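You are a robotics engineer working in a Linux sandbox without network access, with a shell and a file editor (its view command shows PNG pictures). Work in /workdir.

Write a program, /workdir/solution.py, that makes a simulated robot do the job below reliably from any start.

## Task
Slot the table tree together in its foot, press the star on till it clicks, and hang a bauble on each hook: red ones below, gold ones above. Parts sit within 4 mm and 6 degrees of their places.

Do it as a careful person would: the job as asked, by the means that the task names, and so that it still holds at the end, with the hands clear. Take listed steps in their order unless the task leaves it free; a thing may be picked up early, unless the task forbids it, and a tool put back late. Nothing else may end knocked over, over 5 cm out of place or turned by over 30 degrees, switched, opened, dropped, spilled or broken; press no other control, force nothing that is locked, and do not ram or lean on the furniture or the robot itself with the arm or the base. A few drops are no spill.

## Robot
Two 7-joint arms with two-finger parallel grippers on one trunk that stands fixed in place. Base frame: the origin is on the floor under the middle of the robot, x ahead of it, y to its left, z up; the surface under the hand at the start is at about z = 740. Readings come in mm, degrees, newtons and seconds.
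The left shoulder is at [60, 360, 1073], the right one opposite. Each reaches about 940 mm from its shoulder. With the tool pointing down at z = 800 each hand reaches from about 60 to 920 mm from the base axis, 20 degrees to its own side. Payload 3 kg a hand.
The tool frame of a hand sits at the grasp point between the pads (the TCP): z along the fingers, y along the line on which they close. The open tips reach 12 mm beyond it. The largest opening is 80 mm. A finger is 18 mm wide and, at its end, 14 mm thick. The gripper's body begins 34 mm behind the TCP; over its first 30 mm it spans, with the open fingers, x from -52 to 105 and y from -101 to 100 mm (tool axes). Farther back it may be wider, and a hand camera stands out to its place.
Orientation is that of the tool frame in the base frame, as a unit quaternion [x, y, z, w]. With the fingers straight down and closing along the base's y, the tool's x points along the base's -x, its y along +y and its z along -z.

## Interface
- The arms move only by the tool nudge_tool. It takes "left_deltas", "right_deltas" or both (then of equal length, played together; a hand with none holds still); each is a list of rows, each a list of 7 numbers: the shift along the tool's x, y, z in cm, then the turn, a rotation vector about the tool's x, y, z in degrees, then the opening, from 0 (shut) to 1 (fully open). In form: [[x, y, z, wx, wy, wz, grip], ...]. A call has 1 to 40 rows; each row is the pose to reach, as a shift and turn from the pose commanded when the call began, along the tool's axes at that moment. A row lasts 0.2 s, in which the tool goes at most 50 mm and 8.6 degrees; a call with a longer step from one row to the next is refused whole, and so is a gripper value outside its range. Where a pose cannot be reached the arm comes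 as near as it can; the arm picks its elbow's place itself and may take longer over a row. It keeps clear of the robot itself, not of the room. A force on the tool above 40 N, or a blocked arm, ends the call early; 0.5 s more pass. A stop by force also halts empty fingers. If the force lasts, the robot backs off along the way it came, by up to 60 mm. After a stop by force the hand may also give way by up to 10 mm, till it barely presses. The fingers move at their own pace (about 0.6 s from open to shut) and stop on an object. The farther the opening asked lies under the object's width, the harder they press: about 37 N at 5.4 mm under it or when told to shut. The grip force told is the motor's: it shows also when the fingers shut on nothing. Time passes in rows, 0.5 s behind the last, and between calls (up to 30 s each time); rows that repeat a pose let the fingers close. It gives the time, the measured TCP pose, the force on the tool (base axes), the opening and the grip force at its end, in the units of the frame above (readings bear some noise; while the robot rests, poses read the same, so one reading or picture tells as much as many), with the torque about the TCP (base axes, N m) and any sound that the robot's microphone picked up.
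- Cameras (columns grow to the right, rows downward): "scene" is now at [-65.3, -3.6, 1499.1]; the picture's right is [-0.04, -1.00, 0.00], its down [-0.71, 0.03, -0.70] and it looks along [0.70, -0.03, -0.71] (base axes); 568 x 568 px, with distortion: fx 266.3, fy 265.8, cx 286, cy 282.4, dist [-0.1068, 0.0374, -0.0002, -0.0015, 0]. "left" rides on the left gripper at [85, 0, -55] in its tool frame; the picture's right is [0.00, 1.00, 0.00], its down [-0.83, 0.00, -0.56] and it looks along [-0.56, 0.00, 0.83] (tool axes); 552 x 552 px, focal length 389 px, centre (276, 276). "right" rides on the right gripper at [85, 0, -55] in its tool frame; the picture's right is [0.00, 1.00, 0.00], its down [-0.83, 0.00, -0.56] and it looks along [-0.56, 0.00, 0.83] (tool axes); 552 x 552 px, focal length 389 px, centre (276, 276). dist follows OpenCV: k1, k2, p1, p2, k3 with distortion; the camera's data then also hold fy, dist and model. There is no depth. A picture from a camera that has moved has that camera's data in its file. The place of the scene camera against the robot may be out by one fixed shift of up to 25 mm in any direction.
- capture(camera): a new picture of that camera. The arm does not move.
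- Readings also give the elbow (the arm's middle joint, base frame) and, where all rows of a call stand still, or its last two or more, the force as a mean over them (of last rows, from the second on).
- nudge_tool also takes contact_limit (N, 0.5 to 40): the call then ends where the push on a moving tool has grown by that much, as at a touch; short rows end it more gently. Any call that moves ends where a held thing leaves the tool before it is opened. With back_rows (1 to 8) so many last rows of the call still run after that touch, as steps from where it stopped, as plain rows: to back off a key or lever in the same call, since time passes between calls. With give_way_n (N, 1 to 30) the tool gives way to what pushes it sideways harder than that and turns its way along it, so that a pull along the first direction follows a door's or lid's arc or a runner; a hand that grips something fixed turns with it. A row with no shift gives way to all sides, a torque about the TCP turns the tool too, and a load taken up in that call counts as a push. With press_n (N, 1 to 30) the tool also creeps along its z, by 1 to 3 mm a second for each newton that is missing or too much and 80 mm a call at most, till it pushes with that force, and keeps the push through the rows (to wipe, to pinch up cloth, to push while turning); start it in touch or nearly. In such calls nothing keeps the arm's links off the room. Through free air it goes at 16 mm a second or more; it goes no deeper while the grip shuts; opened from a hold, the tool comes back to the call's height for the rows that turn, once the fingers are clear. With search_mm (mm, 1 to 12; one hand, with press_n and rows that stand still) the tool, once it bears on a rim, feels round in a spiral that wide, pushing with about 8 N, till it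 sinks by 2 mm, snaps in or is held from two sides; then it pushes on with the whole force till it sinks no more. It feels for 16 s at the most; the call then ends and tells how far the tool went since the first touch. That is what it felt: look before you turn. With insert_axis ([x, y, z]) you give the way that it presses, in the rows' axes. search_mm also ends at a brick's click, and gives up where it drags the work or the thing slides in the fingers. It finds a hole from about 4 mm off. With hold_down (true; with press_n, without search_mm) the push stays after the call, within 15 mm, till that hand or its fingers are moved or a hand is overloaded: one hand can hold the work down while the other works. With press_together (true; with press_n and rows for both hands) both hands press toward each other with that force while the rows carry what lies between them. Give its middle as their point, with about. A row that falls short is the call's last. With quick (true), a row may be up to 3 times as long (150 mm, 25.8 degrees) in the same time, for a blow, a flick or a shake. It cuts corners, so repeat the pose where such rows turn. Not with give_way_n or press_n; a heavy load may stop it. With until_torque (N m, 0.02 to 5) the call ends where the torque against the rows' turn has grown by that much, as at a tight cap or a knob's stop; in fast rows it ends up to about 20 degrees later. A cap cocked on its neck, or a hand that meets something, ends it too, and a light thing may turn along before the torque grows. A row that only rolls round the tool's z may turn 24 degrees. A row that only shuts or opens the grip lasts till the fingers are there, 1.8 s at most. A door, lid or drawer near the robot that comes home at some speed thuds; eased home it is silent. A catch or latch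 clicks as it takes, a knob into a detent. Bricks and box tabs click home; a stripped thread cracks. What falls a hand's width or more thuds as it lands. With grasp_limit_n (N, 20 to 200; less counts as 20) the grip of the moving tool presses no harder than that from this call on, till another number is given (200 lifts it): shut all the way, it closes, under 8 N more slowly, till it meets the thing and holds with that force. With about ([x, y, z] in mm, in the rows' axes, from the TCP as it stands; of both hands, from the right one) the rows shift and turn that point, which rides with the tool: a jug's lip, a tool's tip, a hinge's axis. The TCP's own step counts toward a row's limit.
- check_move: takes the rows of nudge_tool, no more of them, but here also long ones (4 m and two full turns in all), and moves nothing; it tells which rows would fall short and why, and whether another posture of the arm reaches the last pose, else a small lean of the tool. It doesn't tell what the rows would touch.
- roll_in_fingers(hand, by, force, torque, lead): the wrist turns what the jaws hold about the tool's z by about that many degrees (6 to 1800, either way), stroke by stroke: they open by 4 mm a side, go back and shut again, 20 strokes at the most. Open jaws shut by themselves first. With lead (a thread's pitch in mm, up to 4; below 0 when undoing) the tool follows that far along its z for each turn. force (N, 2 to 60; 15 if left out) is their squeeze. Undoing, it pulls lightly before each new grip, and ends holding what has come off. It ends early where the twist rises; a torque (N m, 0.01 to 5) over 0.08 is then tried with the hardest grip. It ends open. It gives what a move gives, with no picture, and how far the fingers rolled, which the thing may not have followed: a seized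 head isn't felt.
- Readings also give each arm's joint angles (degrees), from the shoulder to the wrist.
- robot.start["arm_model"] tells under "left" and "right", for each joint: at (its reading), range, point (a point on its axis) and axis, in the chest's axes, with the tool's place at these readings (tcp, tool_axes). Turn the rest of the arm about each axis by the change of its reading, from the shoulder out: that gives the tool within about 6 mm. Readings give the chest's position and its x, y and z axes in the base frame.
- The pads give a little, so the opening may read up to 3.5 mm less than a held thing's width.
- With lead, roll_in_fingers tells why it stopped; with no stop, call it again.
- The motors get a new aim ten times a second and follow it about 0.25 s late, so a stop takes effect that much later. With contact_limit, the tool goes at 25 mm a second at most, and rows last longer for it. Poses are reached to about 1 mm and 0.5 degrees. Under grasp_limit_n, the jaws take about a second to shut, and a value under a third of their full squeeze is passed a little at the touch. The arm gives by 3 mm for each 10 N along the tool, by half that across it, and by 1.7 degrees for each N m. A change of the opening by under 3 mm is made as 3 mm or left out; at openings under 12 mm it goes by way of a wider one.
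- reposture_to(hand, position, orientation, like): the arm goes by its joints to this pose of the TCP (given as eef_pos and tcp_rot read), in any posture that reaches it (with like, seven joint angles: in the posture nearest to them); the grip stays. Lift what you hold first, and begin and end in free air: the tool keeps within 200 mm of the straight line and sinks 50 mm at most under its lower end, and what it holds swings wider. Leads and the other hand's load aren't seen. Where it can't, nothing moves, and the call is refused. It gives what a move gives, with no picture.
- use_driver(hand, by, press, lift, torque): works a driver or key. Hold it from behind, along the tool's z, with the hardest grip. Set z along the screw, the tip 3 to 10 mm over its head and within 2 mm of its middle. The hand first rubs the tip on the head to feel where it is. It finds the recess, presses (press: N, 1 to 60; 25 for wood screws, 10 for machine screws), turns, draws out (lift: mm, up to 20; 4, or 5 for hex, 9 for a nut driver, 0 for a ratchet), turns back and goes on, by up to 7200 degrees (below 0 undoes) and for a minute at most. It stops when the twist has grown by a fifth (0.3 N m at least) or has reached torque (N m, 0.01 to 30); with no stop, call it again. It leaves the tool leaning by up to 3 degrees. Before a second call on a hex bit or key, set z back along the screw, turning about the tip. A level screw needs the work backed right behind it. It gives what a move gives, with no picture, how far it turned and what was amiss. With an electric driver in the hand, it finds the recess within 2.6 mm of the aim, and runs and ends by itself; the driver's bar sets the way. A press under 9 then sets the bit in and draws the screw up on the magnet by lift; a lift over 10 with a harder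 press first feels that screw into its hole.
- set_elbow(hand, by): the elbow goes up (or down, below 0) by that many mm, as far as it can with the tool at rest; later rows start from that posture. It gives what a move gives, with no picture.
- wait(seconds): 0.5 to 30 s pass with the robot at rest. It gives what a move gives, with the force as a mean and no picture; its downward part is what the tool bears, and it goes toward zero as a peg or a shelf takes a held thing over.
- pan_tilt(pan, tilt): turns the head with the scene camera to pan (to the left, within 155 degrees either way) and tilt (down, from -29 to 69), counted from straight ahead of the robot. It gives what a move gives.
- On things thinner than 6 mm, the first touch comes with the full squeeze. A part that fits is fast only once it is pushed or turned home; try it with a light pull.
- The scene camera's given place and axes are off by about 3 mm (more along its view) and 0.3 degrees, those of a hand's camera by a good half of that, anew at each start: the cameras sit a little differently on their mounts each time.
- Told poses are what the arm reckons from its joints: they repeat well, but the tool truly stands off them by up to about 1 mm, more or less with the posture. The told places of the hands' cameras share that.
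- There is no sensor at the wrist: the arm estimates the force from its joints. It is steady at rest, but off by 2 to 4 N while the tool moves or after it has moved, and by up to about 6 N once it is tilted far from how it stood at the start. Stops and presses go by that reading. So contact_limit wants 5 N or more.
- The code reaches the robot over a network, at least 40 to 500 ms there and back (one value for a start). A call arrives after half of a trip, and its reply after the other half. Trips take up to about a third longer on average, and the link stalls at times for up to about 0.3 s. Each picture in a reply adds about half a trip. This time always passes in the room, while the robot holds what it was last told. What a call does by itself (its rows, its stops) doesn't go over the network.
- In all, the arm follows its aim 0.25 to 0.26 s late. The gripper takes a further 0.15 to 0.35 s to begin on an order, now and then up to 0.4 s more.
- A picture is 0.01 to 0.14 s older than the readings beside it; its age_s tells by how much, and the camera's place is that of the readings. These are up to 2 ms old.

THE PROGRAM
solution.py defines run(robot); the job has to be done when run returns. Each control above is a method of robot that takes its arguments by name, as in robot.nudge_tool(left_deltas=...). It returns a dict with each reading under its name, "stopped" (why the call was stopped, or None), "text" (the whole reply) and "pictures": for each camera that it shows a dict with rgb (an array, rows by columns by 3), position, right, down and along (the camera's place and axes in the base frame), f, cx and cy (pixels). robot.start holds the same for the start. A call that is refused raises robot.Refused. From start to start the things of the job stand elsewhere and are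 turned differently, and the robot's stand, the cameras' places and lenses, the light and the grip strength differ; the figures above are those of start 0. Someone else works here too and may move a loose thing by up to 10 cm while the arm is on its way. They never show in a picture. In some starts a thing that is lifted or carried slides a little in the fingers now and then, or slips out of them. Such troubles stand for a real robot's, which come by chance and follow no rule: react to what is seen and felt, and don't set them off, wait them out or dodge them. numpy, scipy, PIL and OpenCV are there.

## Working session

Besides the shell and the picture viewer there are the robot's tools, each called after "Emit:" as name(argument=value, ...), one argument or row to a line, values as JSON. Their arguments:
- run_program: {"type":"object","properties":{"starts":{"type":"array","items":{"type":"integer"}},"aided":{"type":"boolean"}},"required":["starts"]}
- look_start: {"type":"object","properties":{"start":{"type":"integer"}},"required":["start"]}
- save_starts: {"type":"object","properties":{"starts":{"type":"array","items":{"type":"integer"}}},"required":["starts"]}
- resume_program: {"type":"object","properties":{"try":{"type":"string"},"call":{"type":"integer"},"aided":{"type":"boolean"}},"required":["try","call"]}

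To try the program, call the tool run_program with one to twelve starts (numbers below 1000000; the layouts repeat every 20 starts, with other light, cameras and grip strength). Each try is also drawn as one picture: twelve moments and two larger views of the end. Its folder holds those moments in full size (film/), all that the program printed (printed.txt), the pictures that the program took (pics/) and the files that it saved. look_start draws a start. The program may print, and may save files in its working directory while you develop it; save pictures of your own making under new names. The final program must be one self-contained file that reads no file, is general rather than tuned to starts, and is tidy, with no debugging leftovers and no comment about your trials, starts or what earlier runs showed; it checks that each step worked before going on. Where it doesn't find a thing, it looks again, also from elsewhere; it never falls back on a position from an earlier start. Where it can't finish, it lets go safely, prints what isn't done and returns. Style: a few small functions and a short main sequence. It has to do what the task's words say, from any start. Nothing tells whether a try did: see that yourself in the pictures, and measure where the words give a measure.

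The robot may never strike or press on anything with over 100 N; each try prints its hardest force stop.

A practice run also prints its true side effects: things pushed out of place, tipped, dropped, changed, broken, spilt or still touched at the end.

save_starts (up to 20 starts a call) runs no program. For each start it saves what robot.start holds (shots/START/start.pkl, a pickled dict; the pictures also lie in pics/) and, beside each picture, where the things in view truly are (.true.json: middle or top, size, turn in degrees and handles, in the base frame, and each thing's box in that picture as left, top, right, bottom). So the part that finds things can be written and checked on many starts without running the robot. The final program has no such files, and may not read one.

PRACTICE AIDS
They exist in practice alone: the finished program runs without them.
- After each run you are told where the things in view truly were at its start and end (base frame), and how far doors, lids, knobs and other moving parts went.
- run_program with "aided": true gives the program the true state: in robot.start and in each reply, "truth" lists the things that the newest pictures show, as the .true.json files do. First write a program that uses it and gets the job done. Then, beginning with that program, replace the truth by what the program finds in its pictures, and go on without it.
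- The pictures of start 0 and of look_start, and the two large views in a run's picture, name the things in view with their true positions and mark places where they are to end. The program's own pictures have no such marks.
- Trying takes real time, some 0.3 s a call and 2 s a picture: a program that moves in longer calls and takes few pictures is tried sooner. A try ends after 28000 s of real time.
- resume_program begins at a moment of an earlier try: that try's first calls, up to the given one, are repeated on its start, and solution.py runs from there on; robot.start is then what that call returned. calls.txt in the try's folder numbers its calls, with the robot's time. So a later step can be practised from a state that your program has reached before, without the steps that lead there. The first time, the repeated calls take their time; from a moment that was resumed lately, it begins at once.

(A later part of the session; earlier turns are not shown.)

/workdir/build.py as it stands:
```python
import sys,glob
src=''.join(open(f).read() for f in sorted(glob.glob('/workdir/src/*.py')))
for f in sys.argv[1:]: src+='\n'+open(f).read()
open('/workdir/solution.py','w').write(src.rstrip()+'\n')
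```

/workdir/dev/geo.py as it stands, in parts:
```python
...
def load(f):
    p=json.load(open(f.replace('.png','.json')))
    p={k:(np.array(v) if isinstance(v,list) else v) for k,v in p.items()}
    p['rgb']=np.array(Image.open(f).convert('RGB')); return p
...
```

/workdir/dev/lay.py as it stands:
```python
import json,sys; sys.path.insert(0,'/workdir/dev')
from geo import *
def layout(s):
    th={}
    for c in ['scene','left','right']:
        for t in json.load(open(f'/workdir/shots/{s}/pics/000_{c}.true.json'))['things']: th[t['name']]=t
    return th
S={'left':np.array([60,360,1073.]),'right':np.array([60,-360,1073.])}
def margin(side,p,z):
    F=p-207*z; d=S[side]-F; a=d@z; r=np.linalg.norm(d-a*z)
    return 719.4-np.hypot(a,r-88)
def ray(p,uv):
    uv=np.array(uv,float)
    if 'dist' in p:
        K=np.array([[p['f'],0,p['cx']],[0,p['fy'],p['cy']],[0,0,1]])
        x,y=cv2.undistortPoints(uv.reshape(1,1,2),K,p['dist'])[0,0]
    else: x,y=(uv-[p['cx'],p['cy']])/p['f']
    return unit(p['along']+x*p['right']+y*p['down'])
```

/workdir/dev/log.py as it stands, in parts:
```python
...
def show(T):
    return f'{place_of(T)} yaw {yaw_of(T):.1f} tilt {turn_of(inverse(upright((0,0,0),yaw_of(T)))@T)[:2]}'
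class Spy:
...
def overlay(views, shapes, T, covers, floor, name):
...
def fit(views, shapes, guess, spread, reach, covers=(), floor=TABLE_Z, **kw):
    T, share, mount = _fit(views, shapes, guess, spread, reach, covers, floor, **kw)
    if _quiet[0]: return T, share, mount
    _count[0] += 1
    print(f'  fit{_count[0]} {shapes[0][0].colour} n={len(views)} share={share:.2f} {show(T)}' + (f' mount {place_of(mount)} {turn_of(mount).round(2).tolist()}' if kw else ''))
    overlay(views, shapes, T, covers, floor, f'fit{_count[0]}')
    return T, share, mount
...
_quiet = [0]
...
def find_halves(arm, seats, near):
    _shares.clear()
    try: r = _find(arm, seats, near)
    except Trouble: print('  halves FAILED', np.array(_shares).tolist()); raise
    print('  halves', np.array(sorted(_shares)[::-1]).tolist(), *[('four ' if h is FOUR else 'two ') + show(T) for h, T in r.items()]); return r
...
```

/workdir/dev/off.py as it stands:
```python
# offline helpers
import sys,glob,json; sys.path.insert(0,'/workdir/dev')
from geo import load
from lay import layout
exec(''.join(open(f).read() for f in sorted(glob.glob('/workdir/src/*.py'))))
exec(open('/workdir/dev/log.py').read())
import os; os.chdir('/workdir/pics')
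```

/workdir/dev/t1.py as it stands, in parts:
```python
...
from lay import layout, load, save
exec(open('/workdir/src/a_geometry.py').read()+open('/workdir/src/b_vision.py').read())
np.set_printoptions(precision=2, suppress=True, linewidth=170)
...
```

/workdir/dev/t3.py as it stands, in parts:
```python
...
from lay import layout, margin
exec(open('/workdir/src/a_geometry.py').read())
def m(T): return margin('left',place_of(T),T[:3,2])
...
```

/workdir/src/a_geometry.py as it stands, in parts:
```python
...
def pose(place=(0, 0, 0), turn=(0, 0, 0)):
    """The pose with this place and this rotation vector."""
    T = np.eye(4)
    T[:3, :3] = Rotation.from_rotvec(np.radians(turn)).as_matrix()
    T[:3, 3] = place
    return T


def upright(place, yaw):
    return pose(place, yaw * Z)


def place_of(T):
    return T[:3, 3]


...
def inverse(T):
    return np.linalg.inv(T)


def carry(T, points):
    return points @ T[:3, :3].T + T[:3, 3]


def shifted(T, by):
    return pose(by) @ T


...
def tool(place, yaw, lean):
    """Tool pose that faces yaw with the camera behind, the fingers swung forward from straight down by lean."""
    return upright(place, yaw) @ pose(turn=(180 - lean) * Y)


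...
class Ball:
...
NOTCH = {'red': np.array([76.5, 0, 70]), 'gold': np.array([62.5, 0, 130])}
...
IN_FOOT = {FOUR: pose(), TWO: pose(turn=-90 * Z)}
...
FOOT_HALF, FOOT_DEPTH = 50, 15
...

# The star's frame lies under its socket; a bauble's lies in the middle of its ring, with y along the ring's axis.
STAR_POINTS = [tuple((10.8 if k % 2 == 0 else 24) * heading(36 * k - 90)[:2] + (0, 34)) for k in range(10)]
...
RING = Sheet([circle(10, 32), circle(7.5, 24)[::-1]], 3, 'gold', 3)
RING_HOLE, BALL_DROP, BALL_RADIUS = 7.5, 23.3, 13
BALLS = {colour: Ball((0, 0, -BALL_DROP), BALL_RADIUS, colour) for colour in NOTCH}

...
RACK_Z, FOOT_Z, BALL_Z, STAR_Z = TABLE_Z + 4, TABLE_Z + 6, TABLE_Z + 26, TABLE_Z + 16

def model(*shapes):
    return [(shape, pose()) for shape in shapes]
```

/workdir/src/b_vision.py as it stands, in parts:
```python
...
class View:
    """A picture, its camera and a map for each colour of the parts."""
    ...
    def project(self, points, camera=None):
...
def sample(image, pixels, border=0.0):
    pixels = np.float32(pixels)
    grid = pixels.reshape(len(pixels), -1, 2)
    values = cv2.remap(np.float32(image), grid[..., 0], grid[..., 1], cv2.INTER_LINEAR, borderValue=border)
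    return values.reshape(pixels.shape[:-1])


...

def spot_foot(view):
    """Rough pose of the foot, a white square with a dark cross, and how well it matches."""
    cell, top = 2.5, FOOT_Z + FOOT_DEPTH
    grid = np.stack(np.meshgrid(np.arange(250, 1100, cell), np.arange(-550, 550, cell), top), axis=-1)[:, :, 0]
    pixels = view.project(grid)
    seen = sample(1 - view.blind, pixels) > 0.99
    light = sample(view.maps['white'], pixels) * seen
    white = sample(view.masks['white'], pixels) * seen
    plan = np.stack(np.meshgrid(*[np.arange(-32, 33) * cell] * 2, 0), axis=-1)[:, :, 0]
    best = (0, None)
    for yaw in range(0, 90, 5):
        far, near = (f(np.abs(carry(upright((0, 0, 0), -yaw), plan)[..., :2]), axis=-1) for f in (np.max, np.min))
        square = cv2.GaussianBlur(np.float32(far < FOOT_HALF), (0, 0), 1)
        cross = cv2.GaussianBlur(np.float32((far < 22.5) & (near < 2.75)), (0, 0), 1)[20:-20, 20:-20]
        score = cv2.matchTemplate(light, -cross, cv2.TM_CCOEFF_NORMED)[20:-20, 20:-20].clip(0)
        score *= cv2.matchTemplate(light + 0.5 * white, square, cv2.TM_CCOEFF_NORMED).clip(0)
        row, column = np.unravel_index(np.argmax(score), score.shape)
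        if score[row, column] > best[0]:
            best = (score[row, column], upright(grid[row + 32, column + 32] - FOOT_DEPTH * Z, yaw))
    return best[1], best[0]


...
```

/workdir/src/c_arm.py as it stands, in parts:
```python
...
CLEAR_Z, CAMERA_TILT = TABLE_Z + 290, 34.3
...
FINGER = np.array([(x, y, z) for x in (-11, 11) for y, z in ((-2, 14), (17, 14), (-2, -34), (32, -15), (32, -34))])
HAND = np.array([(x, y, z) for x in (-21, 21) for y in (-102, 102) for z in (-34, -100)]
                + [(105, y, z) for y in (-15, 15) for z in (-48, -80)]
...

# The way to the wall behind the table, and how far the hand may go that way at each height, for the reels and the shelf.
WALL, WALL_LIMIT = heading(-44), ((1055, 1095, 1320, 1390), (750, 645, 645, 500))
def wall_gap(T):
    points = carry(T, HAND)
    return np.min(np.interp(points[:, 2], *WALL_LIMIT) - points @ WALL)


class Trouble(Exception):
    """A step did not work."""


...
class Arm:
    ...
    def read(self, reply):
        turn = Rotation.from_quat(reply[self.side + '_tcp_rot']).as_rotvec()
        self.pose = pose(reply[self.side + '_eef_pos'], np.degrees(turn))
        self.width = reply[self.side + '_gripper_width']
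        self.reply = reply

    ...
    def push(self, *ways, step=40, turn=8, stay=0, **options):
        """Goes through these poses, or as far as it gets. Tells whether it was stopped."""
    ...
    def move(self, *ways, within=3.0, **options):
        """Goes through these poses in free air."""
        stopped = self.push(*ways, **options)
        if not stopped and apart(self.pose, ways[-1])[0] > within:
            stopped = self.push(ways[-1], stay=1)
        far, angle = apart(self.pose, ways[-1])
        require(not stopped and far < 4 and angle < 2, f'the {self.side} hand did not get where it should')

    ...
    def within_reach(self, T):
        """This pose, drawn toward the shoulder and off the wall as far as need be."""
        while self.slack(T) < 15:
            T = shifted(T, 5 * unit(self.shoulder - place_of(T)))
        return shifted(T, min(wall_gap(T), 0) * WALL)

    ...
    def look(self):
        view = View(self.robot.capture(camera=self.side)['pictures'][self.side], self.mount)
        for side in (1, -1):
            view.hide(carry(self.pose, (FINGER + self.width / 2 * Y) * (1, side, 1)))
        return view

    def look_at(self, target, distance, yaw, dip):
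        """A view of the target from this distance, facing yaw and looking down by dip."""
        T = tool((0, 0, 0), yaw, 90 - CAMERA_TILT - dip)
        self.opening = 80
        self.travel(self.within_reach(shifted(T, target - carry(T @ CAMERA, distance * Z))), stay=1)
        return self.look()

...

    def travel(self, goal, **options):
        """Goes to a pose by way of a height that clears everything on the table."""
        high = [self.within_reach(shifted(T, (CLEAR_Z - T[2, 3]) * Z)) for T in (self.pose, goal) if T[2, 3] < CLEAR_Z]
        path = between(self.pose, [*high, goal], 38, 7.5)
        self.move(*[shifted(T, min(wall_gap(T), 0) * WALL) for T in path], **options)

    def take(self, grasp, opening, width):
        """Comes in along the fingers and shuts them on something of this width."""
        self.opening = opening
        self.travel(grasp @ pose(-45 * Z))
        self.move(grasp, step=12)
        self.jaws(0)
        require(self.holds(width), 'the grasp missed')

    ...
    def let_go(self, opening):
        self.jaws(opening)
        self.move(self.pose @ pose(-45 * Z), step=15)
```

View /workdir/runs/019_start0/film.png

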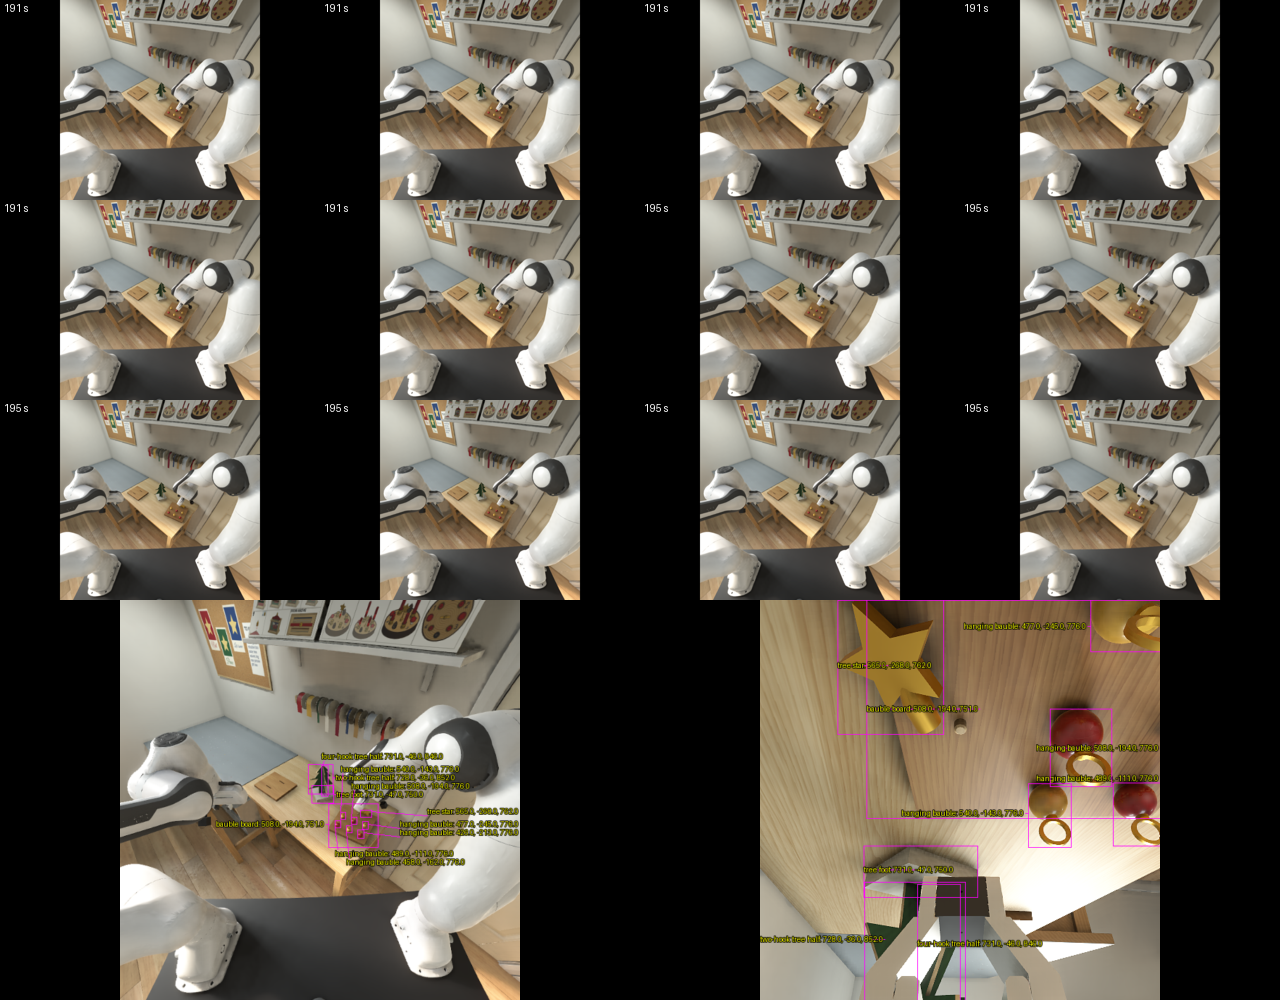

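```bash
cd /workdir && ls runs/019_start0 runs/019_start0/*/ ; grep -l "left the tool" runs/*/printed.txt; for d in runs/*; do echo $d $(tail -1 $d/calls.txt | cut -c1-30) $(grep -c slip $d/printed.txt); done
```

```text
runs/019_start0:
calls.txt
film
film.png
printed.txt
solution.py

runs/019_start0/film/:
00_191s.png
01_191s.png
02_191s.png
03_191s.png
04_191s.png
05_191s.png
06_195s.png
07_195s.png
08_195s.png
09_195s.png
10_195s.png
11_195s.png
runs/019_start0/printed.txt
runs/002_start1
runs/003_start18 32 28.7 s capture 0
runs/004_start18 27 46.8 s capture 0
runs/005_start18 26 36.5 s capture 0
runs/006_start18 33 42.4 s capture 0
runs/007_start2 41 71.6 s nudge_tool 0
runs/008_start2 34 49.8 s capture 0
runs/009_start2 38 54.3 s nudge_tool 0
runs/010_start2 55 133.3 s capture 0
runs/011_start2 92 104.5 s nudge_tool 0
runs/012_start2 69 76.0 s nudge_tool 0
runs/013_start11 74 153.1 s nudge_tool 1
runs/013_start2 73 136.0 s nudge_tool 2
runs/013_start7 20 36.3 s nudge_tool 0
runs/014_start8 331 106.0 s check_move 0
runs/015_start0 8 15.3 s nudge_tool 0
runs/016_start17 6 11.0 s nudge_tool 0
runs/017_start0 88 201.6 s nudge_tool 2
runs/018_start0 89 206.7 s nudge_tool 0
runs/019_start0 85 194.5 s nudge_tool 0tail: cannot open 'runs/002_start1/calls.txt' for reading: No such file or directory
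grep: runs/002_start1/printed.txt: No such file or directory
```

Emit:
resume_program(
  try="017_start0",
  call=84,
)

```text
start 0: the program ran to its end; ended at 215 s after 14 calls; force stops 0; side effects: tree star is still touched; picture: runs/020_start0/film.png
truly, at the start (base frame, mm): tree foot middle [730.0, -47.0, 750.0], turned -164.0 degrees; four-hook tree half middle [837.0, 201.0, 844.0], turned -131.0 degrees; two-hook tree half middle [791.0, 270.0, 850.0], turned -131.0 degrees; hanging bauble middle [489.0, -111.0, 776.0], turned -122.0 degrees; hanging bauble middle [508.0, -194.0, 776.0], turned -122.0 degrees; hanging bauble middle [457.0, -162.0, 776.0], turned -122.0 degrees; hanging bauble middle [540.0, -143.0, 776.0], turned -122.0 degrees; hanging bauble middle [426.0, -213.0, 776.0], turned -122.0 degrees; hanging bauble middle [477.0, -245.0, 776.0], turned -122.0 degrees; tree star middle [559.0, -226.0, 785.0], turned 148.0 degrees; bauble board middle [508.0, -194.0, 751.0], turned -122.0 degrees
truly, at the end (base frame, mm): tree foot middle [731.0, -47.0, 750.0], turned -164.0 degrees; four-hook tree half middle [731.0, -46.0, 846.0], turned -164.0 degrees; two-hook tree half middle [728.0, -36.0, 852.0], turned 106.0 degrees; hanging bauble middle [489.0, -111.0, 776.0], turned -122.0 degrees; hanging bauble middle [508.0, -194.0, 776.0], turned -122.0 degrees; hanging bauble middle [458.0, -162.0, 776.0], turned -122.0 degrees; hanging bauble middle [540.0, -143.0, 776.0], turned -122.0 degrees; hanging bauble middle [426.0, -213.0, 776.0], turned -122.0 degrees; hanging bauble middle [477.0, -245.0, 776.0], turned -122.0 degrees; tree star middle [730.0, -46.0, 976.0], turned 61.0 degrees; tree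 board middle [818.0, 240.0, 748.0], turned -131.0 degrees; bauble board middle [508.0, -194.0, 751.0], turned -122.0 degrees
  #1 t=194.2 r 1  p=[559.9, -225.8, 855.9] F=[-0.2, -1.0, -0.7] w=8.1 q=[19, 15, -2, 139, 50, 17, -87] 
  #2 t=198.9 r 19  p=[731.8, -47.4, 1000.9] F=[-0.6, -0.2, 0.7] w=8.1 q=[36, 33, -10, 86, -15, 51, 65] 
  #3 t=202.8 l 14  p=[728.7, 113.6, 1040.4] F=[2.6, 1.1, 1.4] w=79.7 q=[50, 38, -52, 90, 73, 77, -109] 
  #4 capture {'camera': 'left'}
  #5 capture {'camera': 'right'}
  fit1 green n=1 share=0.94 [731.7 -46.6 746.3] yaw 105.4 tilt [0. 0.]
  fit2 gold n=1 share=1.00 [737.1 -49.4 964. ] yaw -29.1 tilt [-0.  -0.1]
  fit3 green n=1 share=0.94 [730.7 -48.4 744.8] yaw -164.0 tilt [0. 0.]
  fit4 gold n=1 share=0.64 [732.5 -47.5 966.6] yaw -29.1 tilt [-0.  -0.1]
miss [-1.9  0.9  0. ] [-0.1 -1.9]
  #6 t=205.5 r 3  p=[730.6, -46.9, 1001.7] F=[-0.8, -0.8, 0.6] w=8.1 q=[36, 33, -10, 87, -15, 51, 66] 
  #7 capture {'camera': 'right'}
  #8 capture {'camera': 'left'}
  fit5 green n=1 share=0.94 [731.6 -46.6 746.2] yaw 105.4 tilt [0. 0.]
  fit6 gold n=1 share=1.00 [735.7 -49.1 964. ] yaw -29.1 tilt [-0.  -0.1]
  fit7 green n=1 share=0.94 [730.6 -48.2 744.8] yaw -164.0 tilt [0. 0.]
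  fit8 gold n=1 share=0.62 [731.2 -46.8 966.8] yaw -29.1 tilt [-0.  -0.1]
miss [-0.6  0.5  0. ] [ 0.2 -0.6]
  #9 t=208.2 r 3  p=[729.6, -46.4, 1001.5] F=[-0.2, 0.2, 0.9] w=8.1 q=[36, 32, -10, 87, -15, 51, 66] 
  #10 capture {'camera': 'right'}
  #11 capture {'camera': 'left'}
  fit9 green n=1 share=0.91 [732.6 -46.6 746.1] yaw -164.0 tilt [0. 0.]
  fit10 gold n=1 share=1.00 [735.  -48.  964.2] yaw -29.1 tilt [-0.  -0.1]
  fit11 green n=1 share=0.96 [730.7 -48.3 744.8] yaw -164.0 tilt [0. 0.]
  fit12 gold n=1 share=0.64 [730.3 -46.4 966.8] yaw -29.1 tilt [-0.  -0.1]
miss [ 0.4 -0.2  0. ] [0.  0.4]
  #12 t=213.8 r 17 {'contact_limit': 6} p=[730.6, -46.4, 982.7] F=[-0.1, -0.1, 2.0] w=8.1 q=[36, 34, -10, 87, -15, 49, 66] stopped in row 17 (right hand): the force on the tool changed by as much as was asked; the commanded pose now lies on the row's line, as far along as the tool got
height -10.400066382129694
  #13 capture {'camera': 'right'}
  #14 capture {'camera': 'left'}
```

```bash
cd /workdir && tail -4 runs/020_start0/calls.txt; cat > dev/ex7.py <<'EOF'
def run(robot):
    robot = Spy(robot)
    L, R = Arm(robot, 'left'), Arm(robot, 'right')
    L.mount, R.mount = pose([-0.6,0.9,1.3],[-0.07,0.04,-0.09]), pose([-0.1,0.3,-1.2],[-0.15,-0.06,0.03])
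    R.opening = 0
    held = inverse(tool((559.6, -225.9, 791.4), 57.5, 20)) @ upright((559.5,-225.9,756.6), 57.5)
    down = (R.pose[:3,:3].T @ -Z).tolist()
    for f in (12, 20, 28):
        R.push(R.pose, stay=8, press_n=f, insert_axis=down)
        print(list(R.reply.keys()), R.reply['text'][-200:])
    L.look()
    R.push(shifted(R.pose, 0.5 * Z), stay=2)
    R.push(shifted(R.pose, 2 * Z), stay=2, step=1)
    L.look()
    L.travel(L.rest)
    S = R.pose @ held
    R.push(*[S @ pose(turn=a * Z) @ inverse(held) for a in range(3, 31, 3)])
    print(R.reply['right_torque'])
    R.let_go(32)
EOF
python build.py dev/log.py dev/ex7.py
```

```text
95 209.1 s capture
96 213.8 s nudge_tool
97 214.1 s capture
98 214.7 s capture
```

Emit:
resume_program(
  try="020_start0",
  call=96,
)

```text
start 0: the program ran to its end; ended at 239 s after 12 calls; force stops 0; side effects: none; picture: runs/021_start0/film.png
truly, at the start (base frame, mm): tree foot middle [730.0, -47.0, 750.0], turned -164.0 degrees; four-hook tree half middle [837.0, 201.0, 844.0], turned -131.0 degrees; two-hook tree half middle [791.0, 270.0, 850.0], turned -131.0 degrees; hanging bauble middle [489.0, -111.0, 776.0], turned -122.0 degrees; hanging bauble middle [508.0, -194.0, 776.0], turned -122.0 degrees; hanging bauble middle [457.0, -162.0, 776.0], turned -122.0 degrees; hanging bauble middle [540.0, -143.0, 776.0], turned -122.0 degrees; hanging bauble middle [426.0, -213.0, 776.0], turned -122.0 degrees; hanging bauble middle [477.0, -245.0, 776.0], turned -122.0 degrees; tree star middle [559.0, -226.0, 785.0], turned 148.0 degrees; bauble board middle [508.0, -194.0, 751.0], turned -122.0 degrees
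truly, at the end (base frame, mm): tree foot middle [731.0, -45.0, 750.0], turned -142.0 degrees; four-hook tree half middle [731.0, -45.0, 846.0], turned -142.0 degrees; two-hook tree half middle [724.0, -36.0, 852.0], turned 128.0 degrees; hanging bauble middle [489.0, -111.0, 776.0], turned -122.0 degrees; hanging bauble middle [508.0, -194.0, 776.0], turned -122.0 degrees; hanging bauble middle [458.0, -162.0, 776.0], turned -122.0 degrees; hanging bauble middle [540.0, -143.0, 776.0], turned -122.0 degrees; hanging bauble middle [426.0, -213.0, 776.0], turned -122.0 degrees; hanging bauble middle [477.0, -245.0, 776.0], turned -122.0 degrees; tree star middle [731.0, -45.0, 975.0], turned 83.0 degrees; bauble board middle [508.0, -194.0, 751.0], turned -122.0 degrees; tree board middle [818.0, 240.0, 748.0], turned -131.0 degrees
0.3439480251871788, 0.00037810776071166285, 0.9389886117543498]} p=[730.9, -45.5, 981.3] F=[-1.6, -1.3, 19.9] w=8.1 q=[36, 34, -10, 88, -15, 49, 66] 
['stopped', 'text', 'time_s', 'left_eef_pos', 'left_tcp_rot', 'left_force', 'left_mean force', 'left_torque', 'left_gripper_width', 'left_finger_force', 'left_joint angles', 'left_elbow', 'right_eef_pos', 'right_tcp_rot', 'right_force', 'right_mean force', 'right_torque', 'right_gripper_width', 'right_finger_force', 'right_joint angles', 'right_elbow', "right joints allow a turn about the tool's z of", 'chest position', 'chest axes', 'head pan, tilt', 'pictures'] right joints allow a turn about the tool's z of: [80.0, -290.0]
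chest position: [-0.5, -0.0, 1073.0]
chest axes: [[1.0, 0.0, 0.0005], [0.0, 1.0, 0.0], [-0.0005, 0.0, 1.0]]
head pan, tilt: [-2.1, 45.2]
  #3 t=221.8 r 9 {'press_n': 28, 'insert_axis': [0.3439480251871788, 0.00037810776071166285, 0.9389886117543498]} p=[731.4, -44.7, 981.4] F=[-1.8, -2.3, 29.0] w=8.1 q=[36, 34, -10, 87, -15, 48, 66] 
['stopped', 'text', 'time_s', 'left_eef_pos', 'left_tcp_rot', 'left_force', 'left_mean force', 'left_torque', 'left_gripper_width', 'left_finger_force', 'left_joint angles', 'left_elbow', 'right_eef_pos', 'right_tcp_rot', 'right_force', 'right_mean force', 'right_torque', 'right_gripper_width', 'right_finger_force', 'right_joint angles', 'right_elbow', "right joints allow a turn about the tool's z of", 'chest position', 'chest axes', 'head pan, tilt', 'pictures'] right joints allow a turn about the tool's z of: [80.0, -290.0]
chest position: [-0.8, -0.0, 1073.0]
chest axes: [[1.0, 0.0, 0.0007], [0.0, 1.0, 0.0], [-0.0007, 0.0, 1.0]]
head pan, tilt: [-2.1, 45.2]
  #4 capture {'camera': 'left'}
  #5 t=223.8 r 3  p=[731.4, -45.1, 981.4] F=[-1.8, -1.5, 27.6] w=8.1 q=[36, 34, -10, 87, -15, 48, 66] 
  #6 t=225.7 r 5  p=[731.4, -44.8, 981.4] F=[-1.6, -1.7, 24.4] w=8.1 q=[36, 34, -10, 87, -15, 49, 66] 
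  #7 capture {'camera': 'left'}
  #8 t=229.9 l 13  p=[370.0, 310.6, 1051.1] F=[2.8, 1.4, -0.7] w=79.7 q=[25, -51, -16, 166, -18, 55, 24] 
  #9 t=232.7 r 10  p=[731.3, -46.1, 977.8] F=[-0.6, -0.8, 18.4] w=10.8 q=[28, 31, -2, 95, -14, 37, 36] 
[0.1, -0.01, -0.91]
  #10 t=235.7 r 4  p=[731.0, -46.1, 978.1] F=[-0.8, -0.6, -0.5] w=32.2 q=[28, 31, -2, 95, -13, 37, 37] 
  #11 t=237.3 r 4  p=[714.8, -46.8, 1006.9] F=[0.8, -0.4, -1.2] w=32.2 q=[27, 26, -1, 97, -13, 39, 35] 
  #12 t=238.6 r 2  p=[715.1, -46.4, 1020.2] F=[-0.1, -0.6, -1.7] w=32.2 q=[28, 25, -1, 97, -13, 40, 37]
```

```bash
cd /workdir && grep "#[12] " runs/021_start0/printed.txt | cut -c1-420
```

```text
  #1 t=216.4 r 9 {'press_n': 12, 'insert_axis': [0.3439480251871788, 0.00037810776071166285, 0.9389886117543498]} p=[730.9, -46.1, 981.2] F=[-0.7, -0.7, 12.5] w=8.1 q=[36, 34, -10, 87, -15, 49, 66] heard: snap
  #2 t=219.1 r 9 {'press_n': 20, 'insert_axis': [0.3439480251871788, 0.00037810776071166285, 0.9389886117543498]} p=[730.9, -45.5, 981.3] F=[-1.6, -1.3, 19.9] w=8.1 q=[36, 34, -10, 88, -15, 49, 66] 
```

View /workdir/runs/021_start0/film.png

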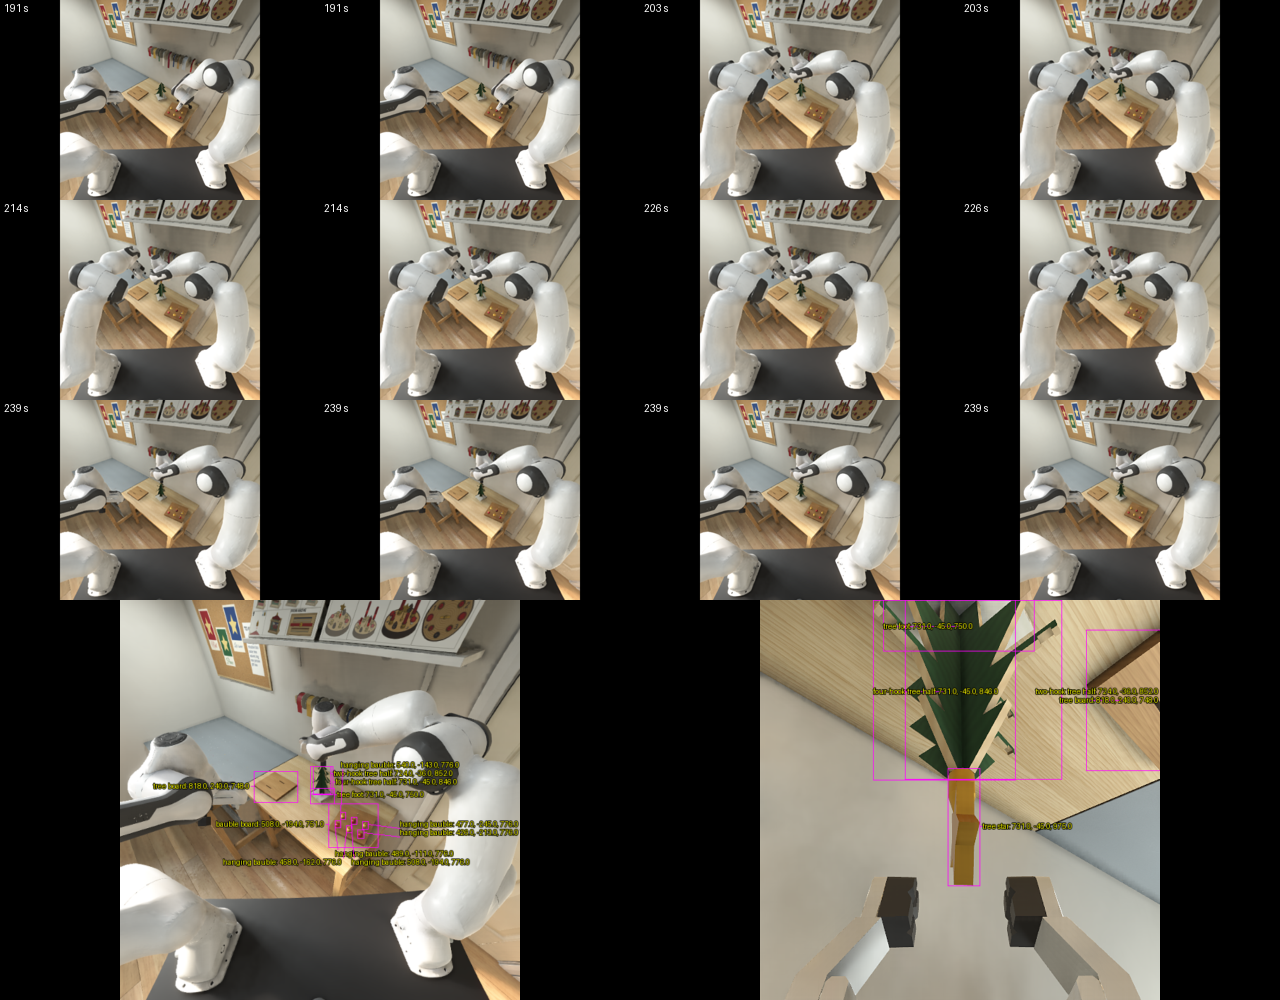

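```bash
cd /workdir && tail -2 runs/021_start0/calls.txt && python - <<'EOF'
p='src/c_arm.py'; s=open(p).read()
a=s.index('HAND = np.array'); b=s.index('# The way to the wall')
s=s[:a]+'''# Opposite corners of the boxes that hold the gripper's body, its camera, the box across from that, and the wrist.
HAND = np.array([((-21, -102, -100), (21, 102, -34)), ((21, -15, -85), (105, 15, -48)),
                 ((-52, -12, -80), (-21, 12, -46)), ((-42, -42, -272), (42, 42, -100))])
HAND_EDGES = np.array([corner for low, high in HAND for corner in itertools.product(
    (low[0], high[0]), (low[1], high[1]), np.linspace(low[2], high[2], 5))])

'''+s[b:]
s=s.replace('points = carry(T, HAND)\n','points = carry(T, HAND_EDGES)\n')
s=s.replace('''

class Trouble(Exception):''','''

def hand_gap(T, points):
    """How far the hand at this pose stays from the points, its fingers aside."""
    local = carry(inverse(T), np.reshape(points, (-1, 1, 3)))
    return np.linalg.norm(local - np.clip(local, HAND[:, 0], HAND[:, 1]), axis=-1).min(initial=1000)


class Trouble(Exception):''')
s=s.replace('''    def travel(self, goal, **options):
        """Goes to a pose by way of a height that clears everything on the table."""
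        high = [self.within_reach(shifted(T, (CLEAR_Z - T[2, 3]) * Z)) for T in (self.pose, goal) if T[2, 3] < CLEAR_Z]''','''    def travel(self, goal, height=CLEAR_Z, **options):
        """Goes to a pose by way of a height that clears what is on the table."""
        high = [self.within_reach(shifted(T, (height - T[2, 3]) * Z)) for T in (self.pose, goal) if T[2, 3] < height]''')
s=s.replace('''    def look_at(self, target, distance, yaw, dip):''','''    def look_at(self, target, distance, yaw, dip, height=CLEAR_Z):''')
s=s.replace('''distance * Z))), stay=1)''','''distance * Z))), height, stay=1)''')
s=s.replace('''    def take(self, grasp, opening, width):''','''    def take(self, grasp, opening, width, height=CLEAR_Z):''')
s=s.replace('''self.travel(grasp @ pose(-45 * Z))''','''self.travel(grasp @ pose(-45 * Z), height)''')
open(p,'w').write(s)

p='src/a_geometry.py'; s=open(p).read()
s=s.replace('''def model(*shapes):
    return [(shape, pose()) for shape in shapes]
''','''def model(*shapes):
    return [(shape, pose()) for shape in shapes]


def bauble_model(colour):
    return [(BALLS[colour], pose()), (RING, pose(BALL_DROP * Z, 90 * Z))]
''')
s=s.replace("Ball((0, 0, -BALL_DROP), BALL_RADIUS, colour)","Ball((0, 0, 0), BALL_RADIUS, colour)")
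s=s.replace("a bauble's lies in the middle of its ring, with y along the ring's axis.","a bauble's lies in its ball, with x along its ring's axis.")
open(p,'w').write(s)

p='src/b_vision.py'; s=open(p).read()
s=s.replace('''def spot_foot(view):
    """Rough pose of the foot, a white square with a dark cross, and how well it matches."""
    cell, top = 2.5, FOOT_Z + FOOT_DEPTH
    grid = np.stack(np.meshgrid(np.arange(250, 1100, cell), np.arange(-550, 550, cell), top), axis=-1)[:, :, 0]
''','''def level_grid(z, cell):
    return np.stack(np.meshgrid(np.arange(250, 1100, cell), np.arange(-550, 550, cell), z), axis=-1)[:, :, 0]


def spot_balls(view, colour):
    """Rough centres of the balls of this colour that lie about on the table."""
    grid = level_grid(BALL_Z, 2)
    disc = cv2.getStructuringElement(cv2.MORPH_ELLIPSE, (15, 15))
    filled = cv2.filter2D(sample(view.masks[colour] > view.blind, view.project(grid)), -1, disc / disc.sum())
    filled = cv2.GaussianBlur(filled, (0, 0), 1.5)
    return list(grid[(filled > 0.45) & (filled == cv2.dilate(filled, disc))])


def spot_foot(view):
    """Rough pose of the foot, a white square with a dark cross, and how well it matches."""
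    cell = 2.5
    grid = level_grid(FOOT_Z + FOOT_DEPTH, cell)
''')
open(p,'w').write(s)
EOF
cat > dev/ex7.py <<'EOF'
def run(robot):
    robot = Spy(robot)
    L, R = Arm(robot, 'left'), Arm(robot, 'right')
    L.mount, R.mount = pose([-0.6,0.9,1.3],[-0.07,0.04,-0.09]), pose([-0.1,0.3,-1.2],[-0.15,-0.06,0.03])
    axis = upright((731, -45, 746), 0)
    star = upright((731, -45, 946), 83 - 90)
    g = star @ tool((0, 0, 38), 0, 0)
    R.take(g, 32, 8)
    S = upright(place_of(star), 0)
    R.move(*[S @ pose(turn=a * Z) @ inverse(S) @ g for a in range(5, 181, 5)], within=9)
    print(R.reply['right_torque'])
    R.let_go(32)
    t = find_halves(R, IN_FOOT, [place_of(axis)])
    for yaw, dist, dip in ((20, 300, 60), (58, 200, 60), (83, 170, 45), (40, 170, 45)):
        v = R.look_at(np.array([490, -180, 775]), dist, yaw, dip, 900)
        print(spot_balls(v, 'red'), spot_balls(v, 'gold'))
    R.travel(R.rest)
EOF
python build.py dev/log.py dev/ex7.py
```

```text
107 237.3 s nudge_tool
108 238.6 s nudge_tool
```

Emit:
resume_program(
  try="021_start0",
  call=108,
)

```text
start 0: the program ran to its end; ended at 287 s after 21 calls; force stops 0; side effects: none; picture: runs/022_start0/film.png
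truly, at the start (base frame, mm): tree foot middle [730.0, -47.0, 750.0], turned -164.0 degrees; four-hook tree half middle [837.0, 201.0, 844.0], turned -131.0 degrees; two-hook tree half middle [791.0, 270.0, 850.0], turned -131.0 degrees; hanging bauble middle [489.0, -111.0, 776.0], turned -122.0 degrees; hanging bauble middle [508.0, -194.0, 776.0], turned -122.0 degrees; hanging bauble middle [457.0, -162.0, 776.0], turned -122.0 degrees; hanging bauble middle [540.0, -143.0, 776.0], turned -122.0 degrees; hanging bauble middle [426.0, -213.0, 776.0], turned -122.0 degrees; hanging bauble middle [477.0, -245.0, 776.0], turned -122.0 degrees; tree star middle [559.0, -226.0, 785.0], turned 148.0 degrees; bauble board middle [508.0, -194.0, 751.0], turned -122.0 degrees
truly, at the end (base frame, mm): tree foot middle [731.0, -44.0, 750.0], turned 36.0 degrees; four-hook tree half middle [731.0, -44.0, 846.0], turned 36.0 degrees; two-hook tree half middle [738.0, -53.0, 852.0], turned -53.0 degrees; hanging bauble middle [489.0, -111.0, 776.0], turned -122.0 degrees; hanging bauble middle [508.0, -194.0, 776.0], turned -122.0 degrees; hanging bauble middle [458.0, -162.0, 776.0], turned -122.0 degrees; hanging bauble middle [540.0, -143.0, 776.0], turned -122.0 degrees; hanging bauble middle [426.0, -213.0, 776.0], turned -122.0 degrees; hanging bauble middle [477.0, -245.0, 776.0], turned -122.0 degrees; tree star middle [732.0, -44.0, 975.0], turned -98.0 degrees; bauble board middle [508.0, -194.0, 751.0], turned -122.0 degrees
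 1029.6] F=[-0.6, -0.3, -0.5] w=32.2 q=[24, 39, 2, 68, -1, 73, 33] 
  #2 t=242.2 r 4  p=[731.4, -44.6, 984.8] F=[0.0, 0.4, 0.1] w=32.2 q=[24, 40, 2, 72, -1, 68, 33] 
  #3 t=244.4 r 4  p=[731.3, -45.1, 983.9] F=[0.3, -0.1, -0.3] w=8.1 q=[24, 40, 2, 72, -2, 68, 33] 
  #4 t=252.7 r 36  p=[731.2, -45.2, 983.9] F=[-1.1, -1.2, 0.9] w=8.1 q=[4, 44, 31, 72, -22, 70, -137] 
[0.3, -0.05, -0.06]
  #5 t=254.8 r 4  p=[731.1, -45.1, 983.9] F=[-1.0, -1.5, -1.0] w=31.9 q=[4, 44, 31, 72, -22, 70, -137] 
  #6 t=256.3 r 3  p=[731.4, -44.4, 1028.5] F=[0.4, 0.1, 0.1] w=31.9 q=[5, 43, 31, 68, -21, 75, -138] 
  #7 t=261.6 r 22  p=[621.2, -97.2, 1047.6] F=[0.1, -0.2, -1.2] w=80.0 q=[12, 14, 14, 105, -4, 61, 2] 
  #8 capture {'camera': 'right'}
  #9 t=264.6 r 7  p=[594.2, -155.7, 1017.9] F=[-0.7, 0.2, 0.3] w=80.0 q=[5, 1, 15, 131, 21, 33, -52] 
  #10 capture {'camera': 'right'}
  #11 t=268.2 r 11  p=[556.6, -30.3, 1017.2] F=[-0.1, -0.1, 0.2] w=80.0 q=[15, 6, 21, 124, -26, 37, 59] 
  #12 capture {'camera': 'right'}
  halves [0.72, 0.72, 0.72, 0.68, 0.68, 0.68, 0.66, 0.66, 0.66, 0.64, 0.64, 0.64] four [732.2 -44.5 746.7] yaw 36.2 tilt [-0.2 -0. ] two [732.5 -44.6 746.9] yaw -52.7 tilt [ 0.1 -0. ]
  #13 t=273.2 r 7  p=[425.0, -203.3, 973.5] F=[0.3, 1.1, -0.3] w=80.0 q=[12, -16, 11, 151, 4, 49, 0] 
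  #14 capture {'camera': 'right'}
[array([ 426, -212,  766]), array([ 508, -194,  766]), array([ 490, -112,  766])] [array([ 478, -244,  766]), array([ 460, -160,  766]), array([ 542, -142,  766])]
  #15 t=276.3 r 8  p=[480.0, -196.0, 886.7] F=[-1.1, 0.4, 0.4] w=80.0 q=[13, 4, 9, 144, -5, 35, -32] 
  #16 capture {'camera': 'right'}
[array([ 426, -214,  766]), array([ 508, -194,  766]), array([ 490, -112,  766])] [array([ 478, -244,  766]), array([ 458, -162,  766]), array([ 540, -144,  766])]
  #17 t=279.4 r 8  p=[486.8, -206.7, 856.8] F=[0.1, -0.3, 0.4] w=80.0 q=[10, 8, 10, 148, 24, 21, -85] 
  #18 capture {'camera': 'right'}
[array([ 426, -214,  766]), array([ 508, -194,  766]), array([ 490, -112,  766])] [array([ 476, -242,  766]), array([ 458, -162,  766]), array([ 540, -144,  766])]
  #19 t=283.1 r 11  p=[469.4, -196.9, 856.5] F=[-0.6, -1.2, -1.3] w=80.0 q=[11, 6, 12, 155, 14, 10, -31] 
  #20 capture {'camera': 'right'}
[array([ 426, -214,  766]), array([ 510, -194,  766]), array([ 490, -110,  766])] [array([ 480, -244,  766]), array([ 458, -162,  766]), array([ 540, -144,  766])]
  #21 t=286.8 r 11  p=[369.9, -308.7, 1051.1] F=[-0.5, 0.6, -1.1] w=80.0 q=[-2, -51, 12, 167, 10, 54, 2]
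```

```bash
cd /workdir && ls runs/022_start0/pics/*.png | tail -4; cat dev/geo.py | head -20; cat > /tmp/t.py <<'EOF'
exec(open('/workdir/dev/off.py').read())
import time
fs=sorted(glob.glob('/workdir/runs/022_start0/pics/*right.png'))[-4:]
mount=pose([-0.1,0.3,-1.2],[-0.15,-0.06,0.03])
V=[View(load(f),mount) for f in fs]
_quiet[0]=1
for colour in NOTCH:
  for p in spot_balls(V[0],colour):
    for views in ([V[0]],[V[0],V[2]]):
        t=time.time()
        B,sh,_=fit(views,model(BALLS[colour]),pose(p),(4,4,1 if len(views)==1 else 3,0,0,0),5)
        res=[fit(views,bauble_model(colour)[1:],upright(place_of(B),y),(.3,.3,.3,3,3,12),3)[:2] for y in range(0,180,20)]
        T,s=max(res,key=lambda r:r[1])
        T2,s2,_=fit(views,bauble_model(colour),T,(2,2,2,4,4,6),2)
        print(colour,len(views),place_of(B),round(sh,2),[round(float(r[1]),1) for r in res],show(T2),round(s2,2),round(time.time()-t,1))
    overlay(V,bauble_model(colour),T2,(),740,f'b{colour}')
import subprocess
a,b=cv2.imread('bred.jpg'),cv2.imread('bgold.jpg'); w=min(a.shape[1],b.shape[1]); cv2.imwrite('v.png',np.vstack([a[:,:w],b[:,:w]]))
EOF
python /tmp/t.py
```

```text
runs/022_start0/pics/156_right.png
runs/022_start0/pics/158_right.png
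runs/022_start0/pics/160_right.png
runs/022_start0/pics/163_right.png
import numpy as np, cv2, json, pickle
from PIL import Image
import sys; sys.path.insert(0,'/workdir/dev')
from lib0 import *
def load(f):
    p=json.load(open(f.replace('.png','.json')))
    p={k:(np.array(v) if isinstance(v,list) else v) for k,v in p.items()}
    p['rgb']=np.array(Image.open(f).convert('RGB')); return p
def proj(p,X):
    d=np.asarray(X,float)-p['position']
    z=d@p['along']; x=d@p['right']/z; y=d@p['down']/z
    if 'dist' in p:
        k1,k2,p1,p2,k3=p['dist']; r=x*x+y*y; g=1+k1*r+k2*r*r+k3*r**3
        x,y=x*g+2*p1*x*y+p2*(r+2*x*x), y*g+p1*(r+2*y*y)+2*p2*x*y
    return np.stack([p['cx']+p['f']*x,p['cy']+p.get('fy',p['f'])*y],-1)
def rect(p,o,u,v,ur,vr,s=5,grid=10,off=-0.5):
    U,V=np.meshgrid(np.arange(ur[0]*s,ur[1]*s)/s,np.arange(vr[1]*s,vr[0]*s,-1)/s)
    X=np.asarray(o,float)+U[...,None]*np.asarray(u)+V[...,None]*np.asarray(v)
    m=(proj(p,X)+off).astype(np.float32)
    im=cv2.remap(p['rgb'],m[...,0],m[...,1],cv2.INTER_CUBIC)
red 1 [ 427.7 -213.   765.9] 0.6 [0.1, 0.1, 0.6, 0.6, 0.4, 0.1, 0.1, 0.1, 0.1] [ 427.8 -213.   765.4] yaw 55.7 tilt [ 1.1 -0.8] 0.62 0.1
red 2 [ 425.8 -212.5  766.8] 0.48 [0.1, 0.2, 0.4, 0.5, 0.5, 0.1, 0.1, 0.1, 0.1] [ 425.8 -212.6  767. ] yaw 57.6 tilt [ 1.4 -0.3] 0.48 0.2
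red 1 [ 511.2 -193.3  766. ] 0.65 [0.2, 0.3, 0.7, 0.7, 0.5, 0.3, 0.2, 0.1, 0.1] [ 511.2 -193.7  765.7] yaw 55.0 tilt [-0.1 -0.6] 0.69 0.1
red 2 [ 508.7 -192.9  766.5] 0.47 [0.2, 0.3, 0.7, 0.7, 0.4, 0.2, 0.2, 0.2, 0.1] [ 508.7 -192.9  766.6] yaw 57.7 tilt [ 0.2 -0.5] 0.59 0.2
red 1 [ 491.3 -109.9  766. ] 0.54 [0.2, 0.4, 0.8, 0.8, 0.5, 0.3, 0.2, 0.1, 0.2] [ 491.4 -109.8  765.9] yaw 58.9 tilt [-0.5 -1.6] 0.67 0.1
red 2 [ 489.6 -110.3  766.7] 0.45 [0.1, 0.2, 0.5, 0.6, 0.5, 0.3, 0.2, 0.1, 0.2] [ 489.6 -110.1  766.6] yaw 58.3 tilt [ 1.1 -0.7] 0.56 0.2
gold 1 [ 478.6 -243.5  766. ] 0.85 [0.2, 0.2, 0.3, 0.8, 0.6, 0.2, 0.1, 0.2, 0.1] [ 478.6 -243.4  765.8] yaw 60.4 tilt [-1.3 -3. ] 0.83 0.1
gold 2 [ 476.8 -243.9  765.7] 0.7 [0.1, 0.2, 0.3, 0.6, 0.3, 0.2, 0.1, 0.1, 0.2] [ 476.9 -243.9  765.6] yaw 57.7 tilt [-0.5 -0. ] 0.62 0.2
gold 1 [ 459.3 -160.7  766. ] 0.81 [0.2, 0.3, 0.8, 0.8, 0.4, 0.3, 0.2, 0.2, 0.2] [ 459.3 -160.7  765.8] yaw 57.0 tilt [-1.2 -2. ] 0.82 0.1
gold 2 [ 458.  -161.3  766.7] 0.6 [0.1, 0.2, 0.5, 0.7, 0.4, 0.2, 0.2, 0.2, 0.2] [ 457.7 -161.3  766.5] yaw 58.2 tilt [ 0.4 -0.3] 0.64 0.2
gold 1 [ 542.7 -141.8  766. ] 0.67 [0.2, 0.4, 0.8, 0.8, 0.6, 0.2, 0.3, 0.2, 0.2] [ 542.8 -141.7  765.7] yaw 58.0 tilt [-1.1 -1.7] 0.75 0.1
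gold 2 [ 540.8 -141.6  766.3] 0.61 [0.2, 0.4, 0.6, 0.6, 0.4, 0.3, 0.2, 0.2, 0.2] [ 540.7 -141.8  766.6] yaw 57.2 tilt [ 1.1 -0.4] 0.61 0.2
```

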